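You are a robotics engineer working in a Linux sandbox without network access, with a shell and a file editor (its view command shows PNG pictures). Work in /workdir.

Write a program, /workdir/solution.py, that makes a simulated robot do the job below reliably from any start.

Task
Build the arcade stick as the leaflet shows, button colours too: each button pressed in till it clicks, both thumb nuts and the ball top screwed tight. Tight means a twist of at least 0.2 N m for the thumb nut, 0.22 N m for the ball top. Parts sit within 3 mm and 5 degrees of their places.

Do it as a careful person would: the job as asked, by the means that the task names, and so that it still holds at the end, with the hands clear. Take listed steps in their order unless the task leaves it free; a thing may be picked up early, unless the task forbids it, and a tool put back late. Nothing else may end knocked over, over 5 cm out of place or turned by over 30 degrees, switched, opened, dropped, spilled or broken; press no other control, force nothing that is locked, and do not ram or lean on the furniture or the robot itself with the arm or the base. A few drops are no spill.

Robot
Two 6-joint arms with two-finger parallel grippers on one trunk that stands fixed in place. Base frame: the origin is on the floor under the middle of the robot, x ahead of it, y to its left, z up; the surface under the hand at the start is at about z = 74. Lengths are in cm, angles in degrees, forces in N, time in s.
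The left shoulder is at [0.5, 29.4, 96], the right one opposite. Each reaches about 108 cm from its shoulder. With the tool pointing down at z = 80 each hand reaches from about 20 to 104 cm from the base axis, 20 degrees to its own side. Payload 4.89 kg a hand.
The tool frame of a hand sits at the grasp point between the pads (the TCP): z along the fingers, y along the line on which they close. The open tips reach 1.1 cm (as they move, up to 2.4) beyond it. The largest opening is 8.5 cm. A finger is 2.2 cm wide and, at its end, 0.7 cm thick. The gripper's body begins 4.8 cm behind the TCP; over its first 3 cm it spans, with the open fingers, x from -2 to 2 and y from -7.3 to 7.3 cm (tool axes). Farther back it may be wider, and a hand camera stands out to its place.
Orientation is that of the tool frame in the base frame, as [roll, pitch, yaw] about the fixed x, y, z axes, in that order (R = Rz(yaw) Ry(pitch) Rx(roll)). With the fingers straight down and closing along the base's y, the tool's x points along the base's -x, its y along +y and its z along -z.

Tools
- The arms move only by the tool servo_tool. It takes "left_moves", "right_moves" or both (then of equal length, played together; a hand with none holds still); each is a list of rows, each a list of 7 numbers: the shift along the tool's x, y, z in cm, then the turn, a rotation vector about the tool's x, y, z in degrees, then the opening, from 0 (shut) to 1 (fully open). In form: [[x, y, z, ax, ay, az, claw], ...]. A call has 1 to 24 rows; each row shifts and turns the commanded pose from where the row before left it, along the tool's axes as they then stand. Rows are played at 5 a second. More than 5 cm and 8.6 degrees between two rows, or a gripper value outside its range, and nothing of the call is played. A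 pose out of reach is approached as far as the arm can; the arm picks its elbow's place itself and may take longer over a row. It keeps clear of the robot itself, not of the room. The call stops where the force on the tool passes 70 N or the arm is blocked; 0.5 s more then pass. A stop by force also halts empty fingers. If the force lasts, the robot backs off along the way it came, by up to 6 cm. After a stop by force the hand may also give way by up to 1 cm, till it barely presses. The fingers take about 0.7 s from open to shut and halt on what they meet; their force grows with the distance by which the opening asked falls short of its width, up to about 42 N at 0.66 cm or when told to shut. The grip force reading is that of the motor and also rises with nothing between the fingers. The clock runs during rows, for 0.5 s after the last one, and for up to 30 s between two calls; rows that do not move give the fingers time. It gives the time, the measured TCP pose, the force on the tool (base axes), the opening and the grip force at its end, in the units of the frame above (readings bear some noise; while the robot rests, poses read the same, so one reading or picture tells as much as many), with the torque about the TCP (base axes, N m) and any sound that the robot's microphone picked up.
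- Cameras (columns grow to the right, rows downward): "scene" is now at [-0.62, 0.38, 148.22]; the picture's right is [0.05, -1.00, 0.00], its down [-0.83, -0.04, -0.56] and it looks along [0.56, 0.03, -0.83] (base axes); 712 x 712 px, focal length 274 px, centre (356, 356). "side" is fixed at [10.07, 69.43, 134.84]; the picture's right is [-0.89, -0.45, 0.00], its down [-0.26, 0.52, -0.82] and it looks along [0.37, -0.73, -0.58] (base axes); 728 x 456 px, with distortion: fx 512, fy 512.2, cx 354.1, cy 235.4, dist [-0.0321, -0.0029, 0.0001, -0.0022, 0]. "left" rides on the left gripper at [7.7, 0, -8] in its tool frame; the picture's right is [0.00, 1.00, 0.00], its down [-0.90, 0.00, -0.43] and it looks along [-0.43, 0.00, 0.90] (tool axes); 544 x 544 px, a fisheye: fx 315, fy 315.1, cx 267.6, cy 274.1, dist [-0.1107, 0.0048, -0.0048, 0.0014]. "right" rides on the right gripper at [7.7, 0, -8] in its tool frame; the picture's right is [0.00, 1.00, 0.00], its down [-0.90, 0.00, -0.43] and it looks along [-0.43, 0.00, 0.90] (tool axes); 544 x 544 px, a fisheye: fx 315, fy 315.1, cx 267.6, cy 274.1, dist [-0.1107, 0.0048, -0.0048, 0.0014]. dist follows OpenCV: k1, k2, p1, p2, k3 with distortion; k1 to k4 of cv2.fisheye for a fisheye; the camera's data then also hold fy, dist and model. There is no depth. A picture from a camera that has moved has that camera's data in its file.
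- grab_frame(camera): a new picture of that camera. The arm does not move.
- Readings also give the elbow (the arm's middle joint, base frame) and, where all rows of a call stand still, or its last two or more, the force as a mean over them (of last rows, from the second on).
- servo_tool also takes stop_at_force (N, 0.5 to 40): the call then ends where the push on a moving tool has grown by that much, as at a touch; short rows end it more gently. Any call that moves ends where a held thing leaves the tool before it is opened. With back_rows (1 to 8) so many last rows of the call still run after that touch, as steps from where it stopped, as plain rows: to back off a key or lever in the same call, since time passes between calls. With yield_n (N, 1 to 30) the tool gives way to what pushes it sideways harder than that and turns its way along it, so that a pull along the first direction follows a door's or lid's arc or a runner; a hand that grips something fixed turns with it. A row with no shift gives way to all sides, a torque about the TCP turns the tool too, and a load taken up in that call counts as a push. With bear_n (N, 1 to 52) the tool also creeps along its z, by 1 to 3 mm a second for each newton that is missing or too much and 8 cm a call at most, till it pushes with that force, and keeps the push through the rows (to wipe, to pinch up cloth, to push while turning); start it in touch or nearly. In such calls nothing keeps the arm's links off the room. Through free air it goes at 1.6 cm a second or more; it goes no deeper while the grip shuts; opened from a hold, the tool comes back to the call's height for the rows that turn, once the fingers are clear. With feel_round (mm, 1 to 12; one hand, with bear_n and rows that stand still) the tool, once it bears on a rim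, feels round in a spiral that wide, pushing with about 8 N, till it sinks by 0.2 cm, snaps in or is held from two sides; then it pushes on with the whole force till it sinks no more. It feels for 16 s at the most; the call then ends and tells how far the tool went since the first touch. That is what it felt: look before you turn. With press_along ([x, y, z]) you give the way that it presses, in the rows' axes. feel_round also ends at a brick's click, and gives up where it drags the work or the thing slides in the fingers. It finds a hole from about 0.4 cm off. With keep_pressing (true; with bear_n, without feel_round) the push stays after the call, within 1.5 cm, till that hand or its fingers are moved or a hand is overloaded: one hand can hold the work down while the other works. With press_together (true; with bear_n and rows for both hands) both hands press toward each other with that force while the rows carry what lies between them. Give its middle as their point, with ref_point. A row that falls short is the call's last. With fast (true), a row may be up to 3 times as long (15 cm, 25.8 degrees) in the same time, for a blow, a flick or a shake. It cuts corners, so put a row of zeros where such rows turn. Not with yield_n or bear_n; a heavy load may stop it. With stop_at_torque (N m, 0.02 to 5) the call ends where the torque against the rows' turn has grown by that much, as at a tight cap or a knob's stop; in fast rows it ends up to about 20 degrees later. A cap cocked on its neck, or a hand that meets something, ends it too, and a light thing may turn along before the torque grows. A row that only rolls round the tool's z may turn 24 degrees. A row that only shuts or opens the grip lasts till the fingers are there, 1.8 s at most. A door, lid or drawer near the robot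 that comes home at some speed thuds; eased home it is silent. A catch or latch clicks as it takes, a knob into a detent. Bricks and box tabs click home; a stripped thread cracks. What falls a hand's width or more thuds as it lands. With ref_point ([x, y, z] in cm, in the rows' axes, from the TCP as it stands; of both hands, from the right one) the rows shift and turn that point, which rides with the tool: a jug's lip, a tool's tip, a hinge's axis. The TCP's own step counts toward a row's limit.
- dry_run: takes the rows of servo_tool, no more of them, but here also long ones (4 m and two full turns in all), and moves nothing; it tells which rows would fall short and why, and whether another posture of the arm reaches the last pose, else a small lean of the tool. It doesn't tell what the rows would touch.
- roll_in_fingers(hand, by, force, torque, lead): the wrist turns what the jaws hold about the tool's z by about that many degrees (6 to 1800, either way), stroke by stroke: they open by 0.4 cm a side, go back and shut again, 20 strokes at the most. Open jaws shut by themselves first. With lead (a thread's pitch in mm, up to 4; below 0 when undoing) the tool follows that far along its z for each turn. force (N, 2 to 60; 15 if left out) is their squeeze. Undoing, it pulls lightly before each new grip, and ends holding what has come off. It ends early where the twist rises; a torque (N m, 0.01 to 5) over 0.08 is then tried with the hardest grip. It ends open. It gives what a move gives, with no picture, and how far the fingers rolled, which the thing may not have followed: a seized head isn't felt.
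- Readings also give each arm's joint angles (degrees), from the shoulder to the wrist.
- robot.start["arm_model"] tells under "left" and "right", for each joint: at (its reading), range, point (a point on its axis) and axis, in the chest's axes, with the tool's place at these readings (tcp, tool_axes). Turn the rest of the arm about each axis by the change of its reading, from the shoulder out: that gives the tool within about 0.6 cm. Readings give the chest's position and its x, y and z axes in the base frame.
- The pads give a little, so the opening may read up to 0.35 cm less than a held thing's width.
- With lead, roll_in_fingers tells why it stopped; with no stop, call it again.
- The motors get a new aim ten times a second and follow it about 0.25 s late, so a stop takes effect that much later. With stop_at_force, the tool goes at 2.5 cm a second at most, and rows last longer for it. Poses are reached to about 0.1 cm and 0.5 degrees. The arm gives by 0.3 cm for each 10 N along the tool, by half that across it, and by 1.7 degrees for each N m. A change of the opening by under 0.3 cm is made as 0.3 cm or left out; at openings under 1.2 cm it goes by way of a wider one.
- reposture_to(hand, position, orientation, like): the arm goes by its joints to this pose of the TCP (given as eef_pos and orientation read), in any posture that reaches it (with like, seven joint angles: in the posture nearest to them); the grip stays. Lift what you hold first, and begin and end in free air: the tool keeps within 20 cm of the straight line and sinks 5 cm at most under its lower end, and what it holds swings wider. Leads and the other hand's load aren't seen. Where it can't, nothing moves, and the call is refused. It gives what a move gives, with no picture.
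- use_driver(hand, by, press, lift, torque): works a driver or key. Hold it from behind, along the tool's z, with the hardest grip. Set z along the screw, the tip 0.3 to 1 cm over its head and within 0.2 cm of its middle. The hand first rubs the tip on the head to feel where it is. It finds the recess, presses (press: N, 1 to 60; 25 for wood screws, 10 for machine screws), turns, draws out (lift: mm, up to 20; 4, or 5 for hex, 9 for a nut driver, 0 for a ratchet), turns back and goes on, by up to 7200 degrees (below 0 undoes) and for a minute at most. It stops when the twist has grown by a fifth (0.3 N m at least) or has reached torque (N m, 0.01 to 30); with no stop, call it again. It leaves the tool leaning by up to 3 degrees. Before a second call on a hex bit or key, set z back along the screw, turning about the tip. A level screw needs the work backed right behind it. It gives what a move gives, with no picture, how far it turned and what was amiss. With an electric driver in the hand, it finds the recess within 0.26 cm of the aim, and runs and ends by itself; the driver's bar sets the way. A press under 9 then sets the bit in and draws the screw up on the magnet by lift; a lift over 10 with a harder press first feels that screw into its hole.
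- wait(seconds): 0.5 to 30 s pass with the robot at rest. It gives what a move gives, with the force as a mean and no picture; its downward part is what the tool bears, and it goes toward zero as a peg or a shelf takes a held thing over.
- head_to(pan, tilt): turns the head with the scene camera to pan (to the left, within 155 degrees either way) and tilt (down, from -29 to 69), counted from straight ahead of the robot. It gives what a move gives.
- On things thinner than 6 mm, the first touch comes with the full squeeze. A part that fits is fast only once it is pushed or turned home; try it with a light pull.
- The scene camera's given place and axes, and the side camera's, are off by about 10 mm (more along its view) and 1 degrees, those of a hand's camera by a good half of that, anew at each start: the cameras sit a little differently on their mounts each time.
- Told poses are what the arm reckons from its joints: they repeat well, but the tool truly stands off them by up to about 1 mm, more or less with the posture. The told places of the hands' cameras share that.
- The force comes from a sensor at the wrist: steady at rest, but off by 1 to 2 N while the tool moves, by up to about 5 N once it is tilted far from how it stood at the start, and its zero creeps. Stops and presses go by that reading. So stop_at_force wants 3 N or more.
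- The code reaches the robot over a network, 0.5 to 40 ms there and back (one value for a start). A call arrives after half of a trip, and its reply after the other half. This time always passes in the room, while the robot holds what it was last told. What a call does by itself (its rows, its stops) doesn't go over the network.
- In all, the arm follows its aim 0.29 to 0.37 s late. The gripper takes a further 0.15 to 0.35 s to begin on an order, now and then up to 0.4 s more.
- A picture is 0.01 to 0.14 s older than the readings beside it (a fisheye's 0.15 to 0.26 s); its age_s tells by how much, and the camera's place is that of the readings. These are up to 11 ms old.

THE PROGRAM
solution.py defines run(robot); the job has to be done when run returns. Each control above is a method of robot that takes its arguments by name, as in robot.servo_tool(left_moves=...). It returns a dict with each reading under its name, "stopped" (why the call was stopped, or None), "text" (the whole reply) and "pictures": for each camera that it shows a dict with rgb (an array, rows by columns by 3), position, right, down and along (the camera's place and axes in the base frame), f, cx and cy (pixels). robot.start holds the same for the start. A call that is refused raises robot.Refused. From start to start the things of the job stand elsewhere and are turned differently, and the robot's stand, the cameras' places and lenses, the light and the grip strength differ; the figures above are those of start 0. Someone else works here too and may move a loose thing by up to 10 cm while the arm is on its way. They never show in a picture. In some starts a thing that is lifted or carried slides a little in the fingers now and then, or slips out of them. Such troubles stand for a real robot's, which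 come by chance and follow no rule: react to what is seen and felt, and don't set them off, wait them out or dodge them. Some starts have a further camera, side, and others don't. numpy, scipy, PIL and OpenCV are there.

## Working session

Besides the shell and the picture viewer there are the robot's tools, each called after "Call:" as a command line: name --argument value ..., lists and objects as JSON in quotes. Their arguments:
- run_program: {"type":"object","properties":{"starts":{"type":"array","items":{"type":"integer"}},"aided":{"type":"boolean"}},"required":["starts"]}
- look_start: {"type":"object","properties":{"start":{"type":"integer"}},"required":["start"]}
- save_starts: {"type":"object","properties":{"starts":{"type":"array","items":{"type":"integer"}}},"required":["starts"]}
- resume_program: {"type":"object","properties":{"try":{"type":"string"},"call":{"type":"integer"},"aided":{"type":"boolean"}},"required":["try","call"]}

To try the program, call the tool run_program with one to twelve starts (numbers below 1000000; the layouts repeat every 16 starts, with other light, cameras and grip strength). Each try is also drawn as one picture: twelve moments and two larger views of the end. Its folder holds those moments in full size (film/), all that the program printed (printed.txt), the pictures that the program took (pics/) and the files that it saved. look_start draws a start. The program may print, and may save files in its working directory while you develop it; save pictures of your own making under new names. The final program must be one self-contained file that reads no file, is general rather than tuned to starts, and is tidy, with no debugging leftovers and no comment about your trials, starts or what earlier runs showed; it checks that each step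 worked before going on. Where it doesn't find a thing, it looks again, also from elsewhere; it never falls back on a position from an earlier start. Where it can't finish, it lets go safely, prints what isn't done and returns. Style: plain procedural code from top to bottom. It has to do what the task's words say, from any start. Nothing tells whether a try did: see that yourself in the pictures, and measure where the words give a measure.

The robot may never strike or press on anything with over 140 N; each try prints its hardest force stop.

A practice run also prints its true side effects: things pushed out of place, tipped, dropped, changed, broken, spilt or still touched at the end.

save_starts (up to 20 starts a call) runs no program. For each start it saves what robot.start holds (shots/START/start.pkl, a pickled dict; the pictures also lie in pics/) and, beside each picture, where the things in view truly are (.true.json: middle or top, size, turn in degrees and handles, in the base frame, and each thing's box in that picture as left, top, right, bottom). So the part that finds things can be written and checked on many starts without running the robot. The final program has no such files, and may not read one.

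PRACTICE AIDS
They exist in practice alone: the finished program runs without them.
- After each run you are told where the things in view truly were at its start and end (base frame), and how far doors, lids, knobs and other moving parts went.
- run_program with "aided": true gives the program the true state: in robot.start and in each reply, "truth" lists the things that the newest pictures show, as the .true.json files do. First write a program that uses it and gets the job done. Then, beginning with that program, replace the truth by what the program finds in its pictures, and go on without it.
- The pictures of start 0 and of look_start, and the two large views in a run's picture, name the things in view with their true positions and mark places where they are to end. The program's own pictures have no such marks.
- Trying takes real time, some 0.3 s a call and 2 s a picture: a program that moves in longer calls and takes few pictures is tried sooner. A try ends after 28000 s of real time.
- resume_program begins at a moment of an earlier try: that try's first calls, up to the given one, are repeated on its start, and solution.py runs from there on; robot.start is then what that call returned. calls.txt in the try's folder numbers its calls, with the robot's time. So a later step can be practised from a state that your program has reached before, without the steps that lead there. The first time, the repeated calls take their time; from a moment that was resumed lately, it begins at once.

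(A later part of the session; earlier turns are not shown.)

```bash
cd /workdir && ls && ls runs src && cat src/10_base.py src/20_motion.py
```

```text
camlib.py
devlib.py
exp1.py
lib0.py
pics
runs
shots
sol_body.py
solution.py
src
start0
tmp
runs:
002_start0
003_start0
004_start0
005_start0
005_start3
005_start5
006_start0

src:
10_base.py
20_motion.py
30_camera.py
dev_hooks.py
"""Builds the arcade stick of the leaflet. Lengths are in cm, angles in degrees, forces in N."""
from types import SimpleNamespace

import cv2
import numpy as np
from scipy.optimize import least_squares
from scipy.spatial.transform import Rotation

# ---------------------------------------------------------------- the robot

UP = np.array([0.0, 0.0, 1.0])
DOWN = np.diag([-1.0, 1.0, -1.0])             # tool frame with the fingers straight down
CAMERA_PLACE = np.array([7.7, 0.0, -8.0])     # hand camera, in the tool frame
CAMERA_LOOK = np.array([-0.432, 0.0, 0.902])
FULL_GAP = 8.5
TABLE_HEIGHT = 74.0

# ---------------------------------------------------------------- the kit
# Panel and case share one frame: x to the right, y to the back, z = 0 on the upper face or rim.

TRAY_THICKNESS = 0.6
PANEL_THICKNESS = 0.4
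PANEL_ON_RAILS = 2.2                          # its upper face over the tray, as delivered
CASE_HEIGHT = 4.7
CASE_HALF = (12.5, 8.0)
LEVER_PLACE = (-7.5, -0.5)
BOARD_PLACE = (4.0, 0.0)
STUDS = [(-10.8, -6.3), (10.8, 6.3)]
BUTTONS = [("white", (-3.0, 5.7)), ("black", (0.5, 5.7)), ("white", (4.0, 5.7)),
           ("blue", (-1.8, 0.0)), ("red", (2.0, 1.4)), ("yellow", (5.8, 1.4)), ("green", (9.6, 0.6)),
           ("blue", (-1.8, -3.9)), ("red", (2.0, -2.5)), ("yellow", (5.8, -2.5)), ("green", (9.6, -3.3))]
HOLE_RADIUS = {"white": 1.2, "black": 1.2, "blue": 1.5, "red": 1.5, "yellow": 1.5, "green": 1.5}


# ---------------------------------------------------------------- geometry

def rotation(vector):
    return Rotation.from_rotvec(vector, degrees=True).as_matrix()


def rotation_vector(matrix):
    return Rotation.from_matrix(matrix).as_rotvec(degrees=True)


def spin(yaw):
    return rotation([0, 0, yaw])


def unit(v):
    return v / (np.linalg.norm(v, axis=-1, keepdims=True) + 1e-12)


def wrap(angle, period=360):
    return (angle + period / 2) % period - period / 2


def heading(v):
    return np.degrees(np.arctan2(v[1], v[0]))


def angle_between(a, b):
    return np.degrees(np.arccos(np.clip(unit(a) @ unit(b), -1, 1)))


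def swing(a, b):
    """The shortest rotation that takes direction a to direction b, as a rotation vector."""
    axis = np.cross(a, b)
    if np.linalg.norm(axis) < 1e-9:
        axis = np.cross(a, [0.6, 0.8, 0.0])
    return unit(axis) * angle_between(a, b)


def pose(pos, rot):
    return SimpleNamespace(pos=np.array(pos, float), rot=np.array(rot, float))


def point_of(frame, x, y, z=0.0):
    return frame.pos + frame.rot @ [x, y, z]


def compose(a, b):
    return pose(a.pos + a.rot @ b.pos, a.rot @ b.rot)


def inverse(a):
    return pose(-a.rot.T @ a.pos, a.rot.T)


def tool_rotation(yaw, pitch=0.0):
    """Fingers down at this yaw; a positive pitch swings the hand's camera side upward."""
    return spin(yaw) @ rotation([0, pitch, 0]) @ DOWN


def tip_reach(gap):
    """How far the finger tips stand beyond the TCP."""
    return float(np.interp(gap, [1.7, 3.45, 5.13, 6.84, 8.5], [2.42, 2.33, 2.08, 1.7, 1.1]))


# ---------------------------------------------------------------- moving an arm

def new_arm(robot, side):
    joint = robot.start["arm_model"][side]["point"][0]
    arm = SimpleNamespace(robot=robot, side=side, base=np.array(joint[:2]), reply=robot.start,
                          claw=1.0, mount=np.zeros(6), tray=TABLE_HEIGHT + TRAY_THICKNESS)
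    arm.aim = tool_pose(arm)
    return arm


def reading(arm, name):
    return arm.reply[f"{arm.side}_{name}"]


def tool_pose(arm):
    rot = Rotation.from_euler("xyz", reading(arm, "orientation"), degrees=True).as_matrix()
    return pose(reading(arm, "eef_pos"), rot)


def natural_yaw(arm, pos):
    """The yaw at which the last joint is in the middle of its range."""
    away = pos[:2] - arm.base
    offset = np.degrees(np.arcsin(min(1.0, 13.3 / np.linalg.norm(away))))
    return heading(away) + (offset if arm.side == "left" else -offset)


def yaw_and_lean(arm, tool):
    lean = swing(-UP, tool.rot[:, 2])
    yaw = heading(-(rotation(-lean) @ tool.rot)[:, 0])
    middle = natural_yaw(arm, tool.pos)
    return middle + wrap(yaw - middle), lean


def path(arm, start, end, step=4.8):
    """Poses along a straight way, a row apart; the wrist turns the way that keeps it in range."""
    (yaw0, lean0), (yaw1, lean1) = yaw_and_lean(arm, start), yaw_and_lean(arm, end)
    turn = np.hypot(yaw1 - yaw0, np.linalg.norm(lean1 - lean0))
    count = max(1, int(np.ceil(max(np.linalg.norm(end.pos - start.pos) / step, turn / 8.2))))
    return [pose(start.pos + s * (end.pos - start.pos),
                 rotation(lean0 + s * (lean1 - lean0)) @ tool_rotation(yaw0 + s * (yaw1 - yaw0)))
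            for s in np.arange(1, count + 1) / count]


def rows_for(start, poses, claw):
    rows = []
    for target in poses:
        step = compose(inverse(start), target)
        rows.append([*step.pos.tolist(), *rotation_vector(step.rot).tolist(), float(claw)])
        start = target
    return rows


def play(arm, poses, **options):
    """Leads the tool through the poses. Returns False if it was stopped on the way."""
    for first in range(0, len(poses), 24):
        part = poses[first:first + 24]
        rows = rows_for(arm.aim, part, arm.claw)
        arm.reply = arm.robot.servo_tool(**{f"{arm.side}_moves": rows}, **options)
        if arm.reply["stopped"]:
            now = tool_pose(arm)
            nearest = min([arm.aim] + part, key=lambda p: np.linalg.norm(rotation_vector(p.rot.T @ now.rot)))
            arm.aim = pose(now.pos, nearest.rot)
            return False
        arm.aim = part[-1]
    return True


def move(arm, *targets, gap=None):
    """Moves through free air and comes to rest; the last bit is slow, which makes it exact."""
    if gap is not None:
        arm.claw = gap / FULL_GAP
    poses = []
    for target in targets:
        poses += path(arm, poses[-1] if poses else arm.aim, target)
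    end = poses.pop()
    back = (poses[-1] if poses else arm.aim).pos - end.pos
    if np.linalg.norm(back) > 0.6:
        poses.append(pose(end.pos + 0.3 * unit(back), end.rot))
    arrived = play(arm, poses + [end, end])
    now = tool_pose(arm)
    drift = rotation_vector(now.rot @ arm.aim.rot.T)
    arm.aim = pose(now.pos, rotation(drift * (0.4 if np.linalg.norm(drift) < 1 else 1)) @ arm.aim.rot)
    return arrived and np.linalg.norm(now.pos - end.pos) < 0.5 and np.linalg.norm(drift) < 2


def at_height(tool, z):
    return pose([tool.pos[0], tool.pos[1], z], tool.rot)


def feel_towards(arm, target, force=4, step=0.25):
    """A slow move that ends at a touch. Returns True if it got there untouched."""
    return play(arm, path(arm, arm.aim, target, step), stop_at_force=force)


def press(arm, force, rows=3, **options):
    """Pushes along the fingers with this force and returns the height of the TCP."""
    play(arm, [arm.aim] * rows, bear_n=force, **options)
    arm.aim = pose(tool_pose(arm).pos, arm.aim.rot)
    return arm.aim.pos[2]


def set_gap(arm, gap):
    arm.claw = gap / FULL_GAP
    play(arm, [arm.aim])
    return reading(arm, "finger_gap")
```

```bash
cd /workdir && cat src/30_camera.py src/dev_hooks.py exp1.py devlib.py
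```

```text
# ---------------------------------------------------------------- pictures

def mounted(view, mount):
    """The view with the camera's told place corrected for how it sits on its mount."""
    corrected = SimpleNamespace(**vars(view))
    corrected.pos = view.told.pos + view.told.rot @ mount[:3]
    corrected.rot = view.told.rot @ rotation(mount[3:])
    return corrected


def look(arm):
    picture = arm.robot.grab_frame(camera=arm.side)["pictures"][arm.side]
    told = pose(picture["position"], np.transpose([picture["right"], picture["down"], picture["along"]]))
    view = SimpleNamespace(rgb=np.asarray(picture["rgb"], np.uint8), told=told, dist=picture["dist"],
                           focal=np.array([picture["f"], picture["fy"]]),
                           centre=np.array([picture["cx"], picture["cy"]]),
                           tool=tool_pose(arm), gap=reading(arm, "finger_gap"))
    return mounted(view, arm.mount)


def viewpoint(target, distance, yaw, pitch=0.0):
    """The tool pose that puts the target in the middle of the hand's picture."""
    rot = tool_rotation(yaw, pitch)
    return pose(target - rot @ (CAMERA_LOOK * distance + CAMERA_PLACE), rot)


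def lens(view, theta):
    k, t = view.dist, theta * theta
    return 1 + t * (k[0] + t * (k[1] + t * (k[2] + t * k[3])))


def project(view, points):
    q = (points - view.pos) @ view.rot
    radius = np.hypot(q[..., 0], q[..., 1]) + 1e-9
    theta = np.minimum(np.arctan2(radius, q[..., 2]), 1.3)
    return view.centre + view.focal * q[..., :2] * (theta * lens(view, theta) / radius)[..., None]


def rays(view, pixels):
    q = (np.asarray(pixels, float) - view.centre) / view.focal
    theta = bent = np.linalg.norm(q, axis=-1)
    for _ in range(10):
        theta = bent / lens(view, theta)
    return np.concatenate([unit(q) * np.sin(theta)[..., None], np.cos(theta)[..., None]], -1) @ view.rot.T


def on_level(view, pixels, z):
    direction = rays(view, pixels)
    return view.pos + direction * ((z - view.pos[2]) / np.minimum(direction[..., 2], -0.05))[..., None]


def in_picture(view, pixels):
    size = np.array(view.rgb.shape[1::-1])
    inside = np.all((pixels > 4) & (pixels < size - 5), axis=-1)
    return inside & (np.linalg.norm((pixels - view.centre) / view.focal, axis=-1) < 0.87)


def sample(image, pixels):
    pixels = pixels.astype(np.float32)
    return cv2.remap(image, pixels[..., 0], pixels[..., 1], cv2.INTER_LINEAR)


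def level_grid(centre, half, cell):
    """Points on a level plane; rows run along the base's y, columns along its x."""
    xs, ys = (np.arange(-int(h / cell), int(h / cell) + 1) * cell for h in half)
    return np.stack([*np.meshgrid(xs + centre[0], ys + centre[1]), np.full((len(ys), len(xs)), centre[2])], -1)


# ---------------------------------------------------------------- finding things by their edges
# An outline is a list of edge points; each row holds the point, the direction in which one
# leaves the face there, the edge's tangent, and whether the face is brighter (1) or darker (-1)
# than what lies beyond, or either (0).

def outline_rows(points, outward, polarity):
    return np.column_stack([points, outward, np.cross(UP, outward), np.full(len(points), polarity)])


def circle(x, y, z, radius, polarity, hole=False):
    a = np.linspace(0, 2 * np.pi, int(14 + 18 * radius), endpoint=False)
    radial = np.column_stack([np.cos(a), np.sin(a), 0 * a])
    return outline_rows([x, y, z] + radius * radial, -radial if hole else radial, polarity)


def rectangle(x, y, z, half_x, half_y, polarity, spacing=0.3):
    sides = []
    for outward, distance, length in [((1, 0), half_x, half_y), ((-1, 0), half_x, half_y),
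                                      ((0, 1), half_y, half_x), ((0, -1), half_y, half_x)]:
        outward = np.array([*outward, 0.0])
        along = np.linspace(0.15 - length, length - 0.15, int(2 * length / spacing) + 1)[:, None]
        points = [x, y, z] + distance * outward + along * np.cross(UP, outward)
        sides.append(outline_rows(points, np.tile(outward, (len(points), 1)), polarity))
    return np.vstack(sides)


def edge_offsets(view, pixels, normals, polarity, reach):
    """For each pixel, how far along its normal the best step in colour lies, and how high it is."""
    steps = np.arange(-reach - 1.5, reach + 1.6, 0.5)
    profile = sample(view.rgb.astype(np.float32), pixels[:, None] + steps[:, None] * normals[:, None])

    def rise(values):
        change = values[:, :-4] - values[:, 4:]
        return np.where(polarity[:, None] == 0, np.sqrt((change ** 2).mean(2)), polarity[:, None] * change.mean(2))

    height = rise(profile)
    score = height if reach > 2 else rise((profile / 255) ** 2.2)     # blur is even only in linear light
    best = score[:, 1:-1].argmax(1) + 1
    rows = np.arange(len(best))
    before, peak, after = score[rows, best - 1], score[rows, best], score[rows, best + 1]
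    fine = np.clip(0.5 * (before - after) / np.minimum(before - 2 * peak + after, -1e-9), -1, 1)
    return steps[best + 2] + 0.5 * fine, np.where(peak >= np.maximum(before, after), height[rows, best], 0)


def nudged(frame, change):
    return pose(frame.pos + change[:3], rotation(change[3:]) @ frame.rot)


def fit_edges(views, edges_of, start, spread, reaches, contrast=12):
    """Refines a pose till its edges lie on those of the pictures. spread tells how far each of
    x, y, z and the three turns may be off. The result's support is the share of edges found."""
    change, stiffness = np.zeros(6), 1 / np.maximum(np.array(spread, float), 1e-3) ** 2
    for reach in reaches:
        frame, matches = nudged(start, change), []
        for view in views:
            edges = edges_of(view, frame)
            points = edges[:, :3] @ frame.rot.T + frame.pos
            pixels = project(view, points)
            tangents = unit(project(view, points + 0.01 * edges[:, 6:9] @ frame.rot.T) - pixels)
            normals = tangents[:, ::-1] * [1, -1]
            outward = project(view, points + 0.01 * edges[:, 3:6] @ frame.rot.T) - pixels
            normals *= np.sign((outward * normals).sum(1))[:, None]
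            seen = in_picture(view, pixels) & ~behind_hand(view, points)
            if seen.any():
                offset, height = edge_offsets(view, pixels[seen], normals[seen], edges[seen, 9], reach)
                goal = (pixels[seen] * normals[seen]).sum(1) + offset
                matches.append((view, edges[seen, :3], normals[seen], goal, height > contrast))
        if not matches:
            return SimpleNamespace(pos=start.pos, rot=start.rot, support=0.0, count=0)

        def misses(trial):
            f = nudged(start, trial)
            return np.concatenate([(project(v, p @ f.rot.T + f.pos) * n).sum(1) - g for v, p, n, g, _ in matches])

        found = np.concatenate([m[4] for m in matches])
        miss = misses(change)
        slopes = np.column_stack([(misses(change + 0.01 * e) - miss) / 0.01 for e in np.eye(6)])
        step, scale = np.zeros(6), max(0.4, reach / 4)
        for _ in range(6):
            weighted = slopes.T * (found / (1 + ((miss + slopes @ step) / scale) ** 2) / (3 * scale) ** 2)
            step = -np.linalg.solve(weighted @ slopes + np.diag(stiffness), weighted @ miss + stiffness * change)
        change = change + step
    frame = nudged(start, change)
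    good = found & (np.abs(misses(change)) < 1.0)
    return SimpleNamespace(pos=frame.pos, rot=frame.rot, support=good.mean(), count=int(good.sum()))


def fit_outline(views, outline, start, spread, reaches=(6, 4, 3, 2, 2), far_edges_only=True):
    """Edges whose wall faces the camera are double lines, so they are left out by default."""
    def edges_of(view, frame):
        to_camera = unit((view.pos - frame.pos) @ frame.rot - outline[:, :3])
        return outline[(to_camera * outline[:, 3:6]).sum(1) < (0.05 if far_edges_only else 2)]

    return fit_edges(views, edges_of, start, spread, reaches)


def match_outline(view, outline, centre, half, yaws, cell=0.15, keep=3):
    """Searches a level area for a flat outline. Returns the best poses, the best first."""
    margin = int(np.linalg.norm(outline[:, :2], axis=1).max() / cell) + 1
    grid = level_grid(centre, np.add(half, margin * cell), cell)
    pixels = project(view, grid)
    image = cv2.GaussianBlur(sample(view.rgb, pixels).astype(np.float32), (0, 0), 0.8)
    gx, gy = (cv2.Sobel(image, cv2.CV_32F, *order, scale=1 / 8) for order in ((1, 0), (0, 1)))
    weight = in_picture(view, pixels) / ((gx ** 2 + gy ** 2).sum(2) + 40)
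    fields = [cv2.GaussianBlur((f.sum(2) * weight).astype(np.float32), (0, 0), 0.8)
              for f in (gx ** 2 - gy ** 2, 2 * gx * gy)]
    found = []
    for yaw in yaws:
        points, normals = outline[:, :3] @ spin(yaw).T, outline[:, 3:6] @ spin(yaw).T
        cells = tuple((np.round(points[:, 1::-1] / cell).astype(int) + margin).T)
        score = 0
        for field, values in zip(fields, (normals[:, 0] ** 2 - normals[:, 1] ** 2, 2 * normals[:, 0] * normals[:, 1])):
            kernel = np.zeros((2 * margin + 1, 2 * margin + 1), np.float32)
            np.add.at(kernel, cells, values / len(outline))
            score = score + cv2.matchTemplate(field, kernel, cv2.TM_CCORR)
        _, best, _, (column, row) = cv2.minMaxLoc(score)
        found.append((best, yaw, grid[row + margin, column + margin]))
    poses = []
    for _, yaw, pos in sorted(found, key=lambda f: -f[0]):
        if all(np.linalg.norm(pos - p.pos) > 1.5 or abs(wrap(yaw - heading(p.rot[:, 0]))) > 20 for p in poses):
            poses.append(pose(pos, spin(yaw)))
    return poses[:keep]


def hand_boxes(gap):
    """The hand as boxes in the tool frame, each given by two opposite corners."""
    tip, half = tip_reach(gap), gap / 2
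    boxes = []
    for s in (1, -1):
        boxes += [((-1.12, s * half, tip - 2.0), (1.12, s * (half + 0.75), tip)),
                  ((-1.12, s * half, tip - 3.8), (1.12, s * (half + 1.4), tip - 2.0)),
                  ((-1.9, s * max(half - 0.1, 0), tip - 5.6), (1.9, s * (half + 3.2), tip - 3.8)),
                  ((-2.0, s * min(half, 1.0 + half / 2), -6.0), (2.0, s * 7.3, tip - 5.6))]
    return np.array(boxes + [((-2.0, -7.3, -7.8), (2.0, 7.3, -4.8))])


def behind_hand(view, points):
    """Which of the points the hand hides from its own camera."""
    eye = (view.pos - view.tool.pos) @ view.tool.rot
    sight = (points - view.pos) @ view.tool.rot
    ends = (hand_boxes(view.gap)[:, :, None] - eye) / np.where(np.abs(sight) < 1e-6, 1e-6, sight)
    enter, leave = ends.min(1).max(2), ends.max(1).min(2)
    return ((enter < leave + 0.012) & (enter > 0) & (enter < 1)).any(0)


# ---------------------------------------------------------------- the flat parts

def panel_outline(holes=None):
    holes = [(*place, HOLE_RADIUS[colour]) for colour, place in BUTTONS] if holes is None else holes
    holes = holes + [(*LEVER_PLACE, 1.2)] + [(*stud, 0.35) for stud in STUDS]
    return np.vstack([rectangle(0, 0, 0, *CASE_HALF, 1, 0.5)] + [circle(x, y, 0, r, 1, True) for x, y, r in holes])


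def calibrate(arm, panel):
    """Learns how the camera sits on the hand, from views of the panel. Returns the panel's pose."""
    outline, yaw = panel_outline(), natural_yaw(arm, panel.pos) / 2
    stations = [pose(panel.pos + 9.5 * UP, tool_rotation(yaw + turn)) for turn in (-70, 0, 70)]
    stations += [viewpoint(panel.pos, 20, yaw + 50, 27), viewpoint(panel.pos, 21, yaw, -15)]
    views, fits = [], []
    for station in stations:
        move(arm, station, gap=FULL_GAP)
        view = look(arm)
        rough = match_outline(view, outline, panel.pos, (1.8, 1.8), heading(panel.rot[:, 0]) + np.arange(-3, 4))[0]
        fit = fit_outline([view], outline, rough, [1, 1, 1, 3, 3, 3], (8, 6, 4, 3, 2, 2))
        if fit.support > 0.6 and fit.count > 150:
            views.append(view)
            fits.append(fit)
    if len(views) < 4:
        return None
    points = outline[::4, :3]
    seen = [project(view, points @ fit.rot.T + fit.pos) for view, fit in zip(views, fits)]

    def misses(x):
        placed = points @ (rotation(x[9:]) @ panel.rot).T + panel.pos + x[6:9]
        return np.concatenate([(project(mounted(view, x[:6]), placed) - pixels)[in_picture(view, pixels)].ravel()
                               for view, pixels in zip(views, seen)] + [x[:6]])

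    result = least_squares(misses, np.r_[arm.mount, np.zeros(6)], loss="soft_l1")
    if np.median(np.abs(result.fun)) > 1.0:
        return None
    arm.mount = result.x[:6]
    return nudged(panel, result.x[6:])




# ================================================================ development hooks
import json as _json, sys as _sys, time as _time, pickle as _pickle
cv2.setNumThreads(1)
_STD=('eef_pos','orientation','contact_force','torque','finger_gap','finger_force','joint angles','elbow','chest','head pan','joints allow','mean force')
_LOG=[]; _N={'call':0,'pic':0,'t':0,'truth':{}, 't0':_time.time()}
def dlog(*a):
    if not _LOG: _LOG.append(open('log.txt','a'))
    print(*a,file=_LOG[0],flush=True)
def fp(p):
    if p is None: return 'None'
    s='%s rv%s'%(np.round(p.pos,2).tolist(),np.round(rotation_vector(p.rot),1).tolist())
    if hasattr(p,'support'): s+=' sup %.2f n%d'%(p.support,p.count)
    return s
def _stack():
    f=_sys._getframe(2);n=[]
    while f and f.f_code.co_name!='run':
        if f.f_code.co_name not in('play','<listcomp>','<genexpr>','wrapped','inner'): n.append(f.f_code.co_name)
        f=f.f_back
    return '<'.join(n[:3])
class _Proxy:
    def __init__(s,robot): s._r=robot; s.start=robot.start; s.Refused=robot.Refused; _truth(robot.start)
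    def __getattr__(s,name):
        fn=getattr(s._r,name)
        def wrapped(**k):
            _N['call']+=1
            try: r=fn(**k)
            except Exception as e:
                dlog('#%d'%_N['call'],name,'RAISED',repr(e)[:300]); raise
            _N['last']=r
            if name=='dry_run': dlog('#%d'%_N['call'],'dry',r['text'][:200].replace('\n',' | ')); return r
            if name!='grab_frame':
                h=k.get('hand') or ('left' if 'left_moves' in k else 'right')
                extra=[l for l in r['text'].split('\n') if l.strip() and not l.startswith('t:') and not any(x in l.split(':')[0] for x in _STD)]
                ex=' | '.join(extra).replace('the force on the tool changed by as much as was asked; the commanded pose now lies on the row\'s line, as far along as the tool got','TOUCH')
                o={a:b for a,b in k.items() if not a.endswith('_moves') and a!='hand'}
                _N['t']=r['t']
                dlog('#%d %.0f/%.0f %s %s'%(_N['call'],r['t'],_time.time()-_N['t0'],h[0].upper(),_stack()),o or '',r[h+'_eef_pos'],r[h+'_orientation'],'F',r[h+'_contact_force'],'Tz',r[h+'_torque'][2],'g',r[h+'_finger_gap'],r[h+'_finger_force'],ex)
            _truth(r)
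            return r
        return wrapped
def _truth(r):
    new=[]
    for t in r.get('truth') or []:
        key=(t['name'],tuple(t['centre']),t['yaw'],t['tilt'])
        if key not in _N['truth']: _N['truth'][key]=1; new.append('%s %s y%.0f t%.0f'%(t['name'].replace(' arcade button',''),t['centre'],t['yaw'],t['tilt']))
    if new: dlog('      TRUTH','; '.join(new))
_look=look
def look(arm):
    v=_look(arm); _N['pic']+=1; v.id=_N['pic']
    d=dict(vars(v)); d['rgb']=None; d['mount']=arm.mount; d['side']=arm.side; d['tray']=arm.tray; d['truth']=_N['last'].get('truth'); d['where']=_stack()
    d={k:(vars(x) if isinstance(x,SimpleNamespace) else x) for k,x in d.items()}
    _pickle.dump(d,open('views.pk','ab'))
    dlog('#%d'%_N['call'],'    pic',v.id,d['where'])
    return v
_run=run
def run(robot):
    _run(_Proxy(robot))
    print('cpu %.0f s, real %.0f s'%(_time.process_time(),_time.time()-_N['t0']))
def P(p,yaw,pitch=0): return pose(p,tool_rotation(yaw,pitch))
def rise(arm,z,gap=None): move(arm,at_height(arm.aim,z),gap=gap)
def tr(arm,name,near=None):
    r=arm.robot.grab_frame(camera='scene'); l=[t for t in r['truth'] if name in t['name']]
    return l
def grab(arm,name,near,ztip,width,yaw=90,extra=1.4,yawf=None):
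    for k in range(3):
        move(arm,P([near[0],near[1],86],yaw),gap=width+extra)
        move(arm,P([near[0],near[1],max(82.5,ztip+6.5)],yaw))
        look(arm)
        l=[t for t in _N['last']['truth'] if name in t['name'] and t['centre'][2]<79]
        if not l: l=[t for t in tr(arm,name) if t['centre'][2]<79]
        t=min(l,key=lambda t:np.hypot(*(np.array(t['centre'][:2])-near[:2]))) if l else {'centre':near}
        if np.hypot(*(np.array(t['centre'][:2])-near[:2]))>.5: near=np.array(t['centre']); rise(arm,86); continue
        feel_towards(arm,P([near[0],near[1],ztip+tip_reach(width)],yaw),6,.5)
        if abs(set_gap(arm,0)-width)<.5: return True
        rise(arm,86,width+extra)
def seat(arm,target,z_end,force,feel=3):
    move(arm,target); look(arm)
    feel_towards(arm,at_height(target,z_end-.15),4)
    if tool_pose(arm).pos[2]>z_end+.25: press(arm,force,feel_round=feel)
    else: press(arm,force)
def run(robot):
    L,R=new_arm(robot,'left'),new_arm(robot,'right')
    T={t['name']:t for t in robot.start['truth']}
    o=np.array(T['dust washer']['centre'])-[44.2,-26.5,75.7]
    panel=calibrate(L,pose(np.array(T['top panel']['centre'])+[0,0,.2],np.eye(3))); dlog('calib',L.mount.round(2),fp(panel))
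    case=pose(o+[56,5,79.3],spin(-90))
    t=T['lever unit'];grab(L,'lever',np.array(t['centre']),76.7,5.3,wrap(t['yaw'],90)); rise(L,85)
    p=point_of(case,*LEVER_PLACE);move(L,P([p[0],p[1],85],0));seat(L,P([p[0],p[1],81.2],0),79.4,15)
    set_gap(L,6.5);rise(L,88)
    t=T['encoder board'];grab(L,'board',np.array(t['centre']),74.8,3.6,90);rise(L,84)
    p=point_of(case,*BOARD_PLACE);move(L,P([p[0],p[1],84],90));seat(L,P([p[0],p[1],79.8],90),78.35,15)
    set_gap(L,4.8);rise(L,88);look(L)
    a=10.4;p=point_of(panel,2,.7);move(L,P([p[0],p[1],86],90+a),gap=7);move(L,P([p[0],p[1],79.5],90+a))
    feel_towards(L,P([p[0],p[1],77.95],90+a));set_gap(L,0);rise(L,86.5)
    held=compose(inverse(P([p[0],p[1],77.95],90+a)),panel)
    def measure(held,reaches):
        v=look(L);g=compose(tool_pose(L),held)
        r=match_outline(v,panel_outline(),g.pos,(1,1),heading(g.rot[:,0])+np.arange(-8,9))[0]
        f=fit_outline([v],panel_outline(),r,[1,1,1,3,3,3],reaches);dlog('panel',fp(f));return compose(inverse(tool_pose(L)),f)
    held=measure(held,(8,6,4,3,2,2))
    goal=lambda dz:compose(pose(case.pos+[0,0,.4+dz],case.rot),inverse(held))
    move(L,goal(5.5));held=measure(held,(8,6,4,3,2,2));move(L,goal(2.2));held=measure(held,(8,6,4,3,2,2))
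    seat(L,goal(2),goal(0).pos[2],10);measure(held,(8,6,4,3,2,2))
    set_gap(L,7);rise(L,89);look(L);move(L,P([45,42,95],0))
    move(R,P([50,0,95],0))
    top=calibrate(R,pose(case.pos+[0,0,.4],case.rot)); dlog('calib',R.mount.round(2),fp(top))
    def local(ref):
        v=look(R);f=fit_outline([v],panel_outline(),ref,[.3,.3,.1,.3,.3,.5],(4,3,2,2));dlog('local',fp(f));return f
    for t,uv in zip([t for t in robot.start['truth'] if t['name']=='thumb nut'][:2],STUDS):
        rise(R,89);grab(R,'nut',np.array(t['centre']),75.1,2.5);rise(R,87)
        p=point_of(top,*uv);move(R,P([p[0],p[1],87],30));move(R,P([p[0],p[1],84.5],30))
        p=point_of(local(top),*uv);move(R,P([p[0],p[1],84.1],30));feel_towards(R,P([p[0],p[1],82.4],30));press(R,6)
        for k in range(5):
            R.reply=robot.roll_in_fingers(hand='right',by=1800,force=15,torque=.27,lead=1.0);R.aim=tool_pose(R);R.claw=reading(R,'finger_gap')/8.5
            if 'stopped:' in R.reply['text']: break
        rise(R,87);look(R);move(R,P([p[0],p[1],89],0))
    used=[]
    for colour,uv in BUTTONS[3:9]:
        t=[t for t in robot.start['truth'] if t['name'].startswith(colour) and t['centre'] not in used][0];used.append(t['centre'])
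        c=np.array(t['centre']);grab(R,colour,c,c[2]+.1,3.4,60);rise(R,86.5)
        p=point_of(top,*uv);move(R,P([p[0],p[1],86.5],0));move(R,P([p[0],p[1],84.8],0))
        p=point_of(local(top),*uv);move(R,P([p[0],p[1],84.2],0));feel_towards(R,P([p[0],p[1],83.0],0))
        if tool_pose(R).pos[2]>83.2: press(R,8,feel_round=3)
        set_gap(R,4.2);rise(R,85.5);look(R);set_gap(R,0);feel_towards(R,P([p[0],p[1],82.4],0));press(R,12);press(R,25);press(R,40);rise(R,87);look(R)
    c=np.array(T['shaft sleeve']['centre']);grab(R,'sleeve',c,76.5,1.2,90);rise(R,89.5)
    p=point_of(top,*LEVER_PLACE);move(R,P([p[0],p[1],89.5],30));move(R,P([p[0],p[1],88.3],30));p=point_of(local(top),*LEVER_PLACE)
    seat(R,P([p[0],p[1],88],30),83.3,8);set_gap(R,2.5);rise(R,89);look(R)
    c=np.array(T['dust washer']['centre']);grab(R,'washer',c,75.25,3.7,60);rise(R,88)
    move(R,P([p[0],p[1],88],30));seat(R,P([p[0],p[1],86.3],30),82.2,6);set_gap(R,4.6);rise(R,89);look(R)
    c=np.array(T['ball top']['centre']);grab(R,'ball',c,75.5,3.5,0);rise(R,89)
    move(R,P([p[0],p[1],89],30));move(R,P([p[0],p[1],87.2],30));look(R);feel_towards(R,P([p[0],p[1],85],30));press(R,6)
    for k in range(5):
        R.reply=robot.roll_in_fingers(hand='right',by=1800,force=15,torque=.3,lead=1.0);R.aim=tool_pose(R);R.claw=reading(R,'finger_gap')/8.5
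        if 'stopped:' in R.reply['text']: break
    rise(R,92);look(R)
import pickle,json,glob,os,numpy as np,cv2
from types import SimpleNamespace
def views(d):
    metas=[(f,json.load(open(f))) for f in sorted(glob.glob(d+'/pics/*.json')) if 'true' not in f and not os.path.basename(f).startswith('000') and ('left' in f or 'right' in f)]
    out={};f=open(d+'/views.pk','rb');k=0
    while True:
        try: v=pickle.load(f)
        except EOFError: break
        for n in('told','tool'): v[n]=SimpleNamespace(**v[n])
        for j in range(k,len(metas)):
            if np.allclose(metas[j][1]['position'],v['told'].pos,atol=2e-3):
                v['file']=metas[j][0][:-4]+'png';k=j+1;break
        else: continue
        out[v['id']]=SimpleNamespace(**v)
    return out
def ld(v):
    if v.rgb is None: v.rgb=np.ascontiguousarray(cv2.imread(v.file)[...,::-1])
    return v
def save(n,im): cv2.imwrite(n,np.ascontiguousarray(im[...,::-1]) if im.ndim==3 else im)
def tile(ims,cols):
    ims=list(ims)
    while len(ims)%cols: ims.append(0*ims[0])
    return np.vstack([np.hstack(ims[i:i+cols]) for i in range(0,len(ims),cols)])
def label(im,t):
    im=np.ascontiguousarray(im);cv2.putText(im,str(t),(3,13),0,.45,(0,0,0),3);cv2.putText(im,str(t),(3,13),0,.45,(255,255,0));return im
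def bright(im,g=.75): return (255*(im/255.)**g).astype(np.uint8)
if __name__=='__main__':
    import sys
    V=views(sys.argv[1]);cols=int(sys.argv[2]);sc=float(sys.argv[3]);b=list(map(int,sys.argv[4].split(',')))
    save('tmp/a.png',tile([label(cv2.resize(bright(ld(V[int(i)]).rgb[::-1,::-1][b[1]:b[3],b[0]:b[2]]),None,fx=sc,fy=sc,interpolation=cv2.INTER_CUBIC),i) for i in sys.argv[5:]],cols))
```

Call:
run_program --starts '[0,1,6]' --aided true

```text
start 0: the program ran to its end; ended at 818 s after 293 calls; force stops 0; side effects: none; picture: runs/007_start0/film.png
truly, at the start (base frame, cm): encoder board middle [40.0, 3.5, 75.2], turned -90.0 degrees; lever unit middle [34.6, 13.3, 78.6], turned -5.0 degrees; top panel middle [51.5, 30.5, 76.6], turned 0.0 degrees; shaft sleeve middle [44.1, -3.2, 76.2], turned 37.0 degrees; dust washer middle [44.2, -26.5, 75.7], turned -90.0 degrees; thumb nut middle [43.8, -20.5, 75.3], turned -55.0 degrees; thumb nut middle [36.4, -7.7, 75.3], turned -123.0 degrees; ball top middle [35.3, -17.8, 76.3], turned -64.0 degrees; blue arcade button middle [56.6, -20.0, 76.0], turned -90.0 degrees; blue arcade button middle [47.3, -31.7, 76.0], turned 79.0 degrees; red arcade button middle [62.8, -13.5, 76.0], turned -90.0 degrees; red arcade button middle [50.4, -20.0, 76.0], turned -90.0 degrees; yellow arcade button middle [72.2, -23.4, 75.4], turned -12.0 degrees; yellow arcade button middle [48.1, -12.9, 76.0], turned -173.0 degrees; green arcade button middle [56.6, -26.5, 76.0], turned -90.0 degrees; green arcade button middle [62.8, -20.0, 76.0], turned -90.0 degrees
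truly, at the end (base frame, cm): encoder board middle [56.1, 1.0, 76.4], turned -90.0 degrees; lever unit middle [55.5, 12.5, 79.3], turned 1.0 degrees; top panel middle [56.0, 5.0, 79.5], turned -90.0 degrees; shaft sleeve middle [55.5, 12.5, 80.8], turned -4.0 degrees; dust washer middle [55.6, 12.4, 79.8], turned -112.0 degrees; thumb nut middle [45.7, 21.6, 75.8], turned -131.0 degrees; thumb nut middle [62.3, -5.8, 80.4], turned 149.0 degrees; ball top middle [55.5, 12.5, 84.0], turned 71.0 degrees; blue arcade button middle [56.1, 6.8, 79.1], turned -150.0 degrees; blue arcade button middle [47.3, -31.7, 76.0], turned 79.0 degrees; red arcade button middle [57.4, 3.0, 79.1], turned -152.0 degrees; red arcade button middle [53.5, 3.0, 79.1], turned -150.0 degrees; yellow arcade button middle [57.4, -0.8, 79.1], turned -71.0 degrees; yellow arcade button middle [48.1, -12.9, 76.0], turned -173.0 degrees; green arcade button middle [56.6, -4.6, 79.1], turned -149.0 degrees; green arcade button middle [62.8, -20.0, 76.0], turned -90.0 degrees
cpu 7 s, real 1710 s

start 1: the program ran to its end; ended at 1140 s after 294 calls; force stops 0; side effects: none; picture: runs/007_start1/film.png
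truly, at the start (base frame, cm): encoder board middle [35.0, -1.5, 75.2], turned -90.0 degrees; lever unit middle [37.8, 8.1, 78.6], turned -157.0 degrees; top panel middle [46.5, 25.5, 76.6], turned 0.0 degrees; shaft sleeve middle [39.4, -2.4, 76.2], turned 143.0 degrees; dust washer middle [39.2, -31.5, 75.7], turned -90.0 degrees; thumb nut middle [40.5, -5.9, 75.3], turned 93.0 degrees; thumb nut middle [29.0, -17.1, 75.3], turned 99.0 degrees; ball top middle [38.0, -14.5, 76.3], turned 12.0 degrees; blue arcade button middle [51.6, -25.0, 76.0], turned -90.0 degrees; blue arcade button middle [33.3, -30.0, 76.0], turned -145.0 degrees; red arcade button middle [60.6, -16.9, 76.0], turned -117.0 degrees; red arcade button middle [52.5, -18.6, 76.0], turned -100.0 degrees; yellow arcade button middle [59.1, -38.5, 76.0], turned 44.0 degrees; yellow arcade button middle [43.8, -20.6, 76.0], turned -163.0 degrees; green arcade button middle [51.6, -31.5, 76.0], turned -90.0 degrees; green arcade button middle [57.8, -25.0, 76.0], turned -90.0 degrees
truly, at the end (base frame, cm): encoder board middle [50.7, -4.0, 76.4], turned -89.0 degrees; lever unit middle [50.0, 7.5, 79.3], turned -178.0 degrees; top panel middle [50.6, 0.0, 79.5], turned -89.0 degrees; shaft sleeve middle [50.0, 7.5, 80.8], turned 82.0 degrees; dust washer middle [50.1, 7.5, 79.8], turned -121.0 degrees; thumb nut middle [40.5, -5.9, 75.3], turned 93.0 degrees; thumb nut middle [57.2, -10.6, 80.4], turned 15.0 degrees; ball top middle [50.0, 7.5, 84.0], turned 149.0 degrees; blue arcade button middle [50.6, 1.8, 79.1], turned -151.0 degrees; blue arcade button middle [46.7, 1.7, 79.1], turned 156.0 degrees; red arcade button middle [52.1, -2.0, 79.1], turned -174.0 degrees; red arcade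 button middle [48.2, -2.0, 79.1], turned -159.0 degrees; yellow arcade button middle [52.1, -5.8, 79.1], turned -10.0 degrees; yellow arcade button middle [43.8, -20.6, 76.0], turned -163.0 degrees; green arcade button middle [51.4, -9.6, 79.1], turned -150.0 degrees; green arcade button middle [57.8, -25.0, 76.0], turned -90.0 degrees
cpu 7 s, real 2516 s

start 6: the program ran to its end; ended at 658 s after 289 calls; force stops 0; side effects: none; picture: runs/007_start6/film.png
truly, at the start (base frame, cm): encoder board middle [40.0, 8.5, 75.2], turned -90.0 degrees; lever unit middle [41.8, 16.9, 78.6], turned 79.0 degrees; top panel middle [51.5, 35.5, 76.6], turned 0.0 degrees; shaft sleeve middle [44.1, 5.1, 76.2], turned 72.0 degrees; dust washer middle [44.2, -21.5, 75.7], turned -90.0 degrees; thumb nut middle [33.8, 3.5, 75.3], turned -33.0 degrees; thumb nut middle [35.3, -5.0, 75.3], turned -118.0 degrees; ball top middle [37.3, -12.9, 76.3], turned -171.0 degrees; blue arcade button middle [56.6, -15.0, 76.0], turned -90.0 degrees; blue arcade button middle [43.1, -28.6, 76.0], turned -67.0 degrees; red arcade button middle [64.5, -9.7, 76.0], turned -173.0 degrees; red arcade button middle [50.4, -15.0, 76.0], turned -90.0 degrees; yellow arcade button middle [65.9, -22.4, 76.0], turned 86.0 degrees; yellow arcade button middle [50.4, -8.5, 76.0], turned -90.0 degrees; green arcade button middle [56.6, -21.5, 76.0], turned -90.0 degrees; green arcade button middle [62.8, -15.0, 76.0], turned -90.0 degrees
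truly, at the end (base frame, cm): encoder board middle [56.0, 6.0, 76.4], turned -90.0 degrees; lever unit middle [55.5, 17.6, 79.3], turned 90.0 degrees; top panel middle [56.1, 10.1, 80.3], turned -91.0 degrees; shaft sleeve middle [55.5, 17.5, 80.8], turned 0.0 degrees; dust washer middle [55.5, 17.6, 81.0], turned -105.0 degrees; thumb nut middle [52.6, 22.2, 81.9], turned 104.0 degrees; thumb nut middle [62.3, -0.8, 80.5], turned -40.0 degrees; ball top middle [69.0, 18.1, 75.7], turned 170.0 degrees; blue arcade button middle [56.2, 11.9, 80.0], turned -152.0 degrees; blue arcade button middle [43.1, -28.6, 76.0], turned -67.0 degrees; red arcade button middle [57.5, 8.1, 79.8], turned 129.0 degrees; red arcade button middle [53.6, 8.2, 79.8], turned -152.0 degrees; yellow arcade button middle [57.4, 4.3, 79.5], turned 30.0 degrees; yellow arcade button middle [50.4, -8.5, 76.0], turned -90.0 degrees; green arcade button middle [56.6, 0.5, 79.3], turned -152.0 degrees; green arcade button middle [62.8, -15.0, 76.0], turned -90.0 degrees
cpu 6 s, real 1272 s
```

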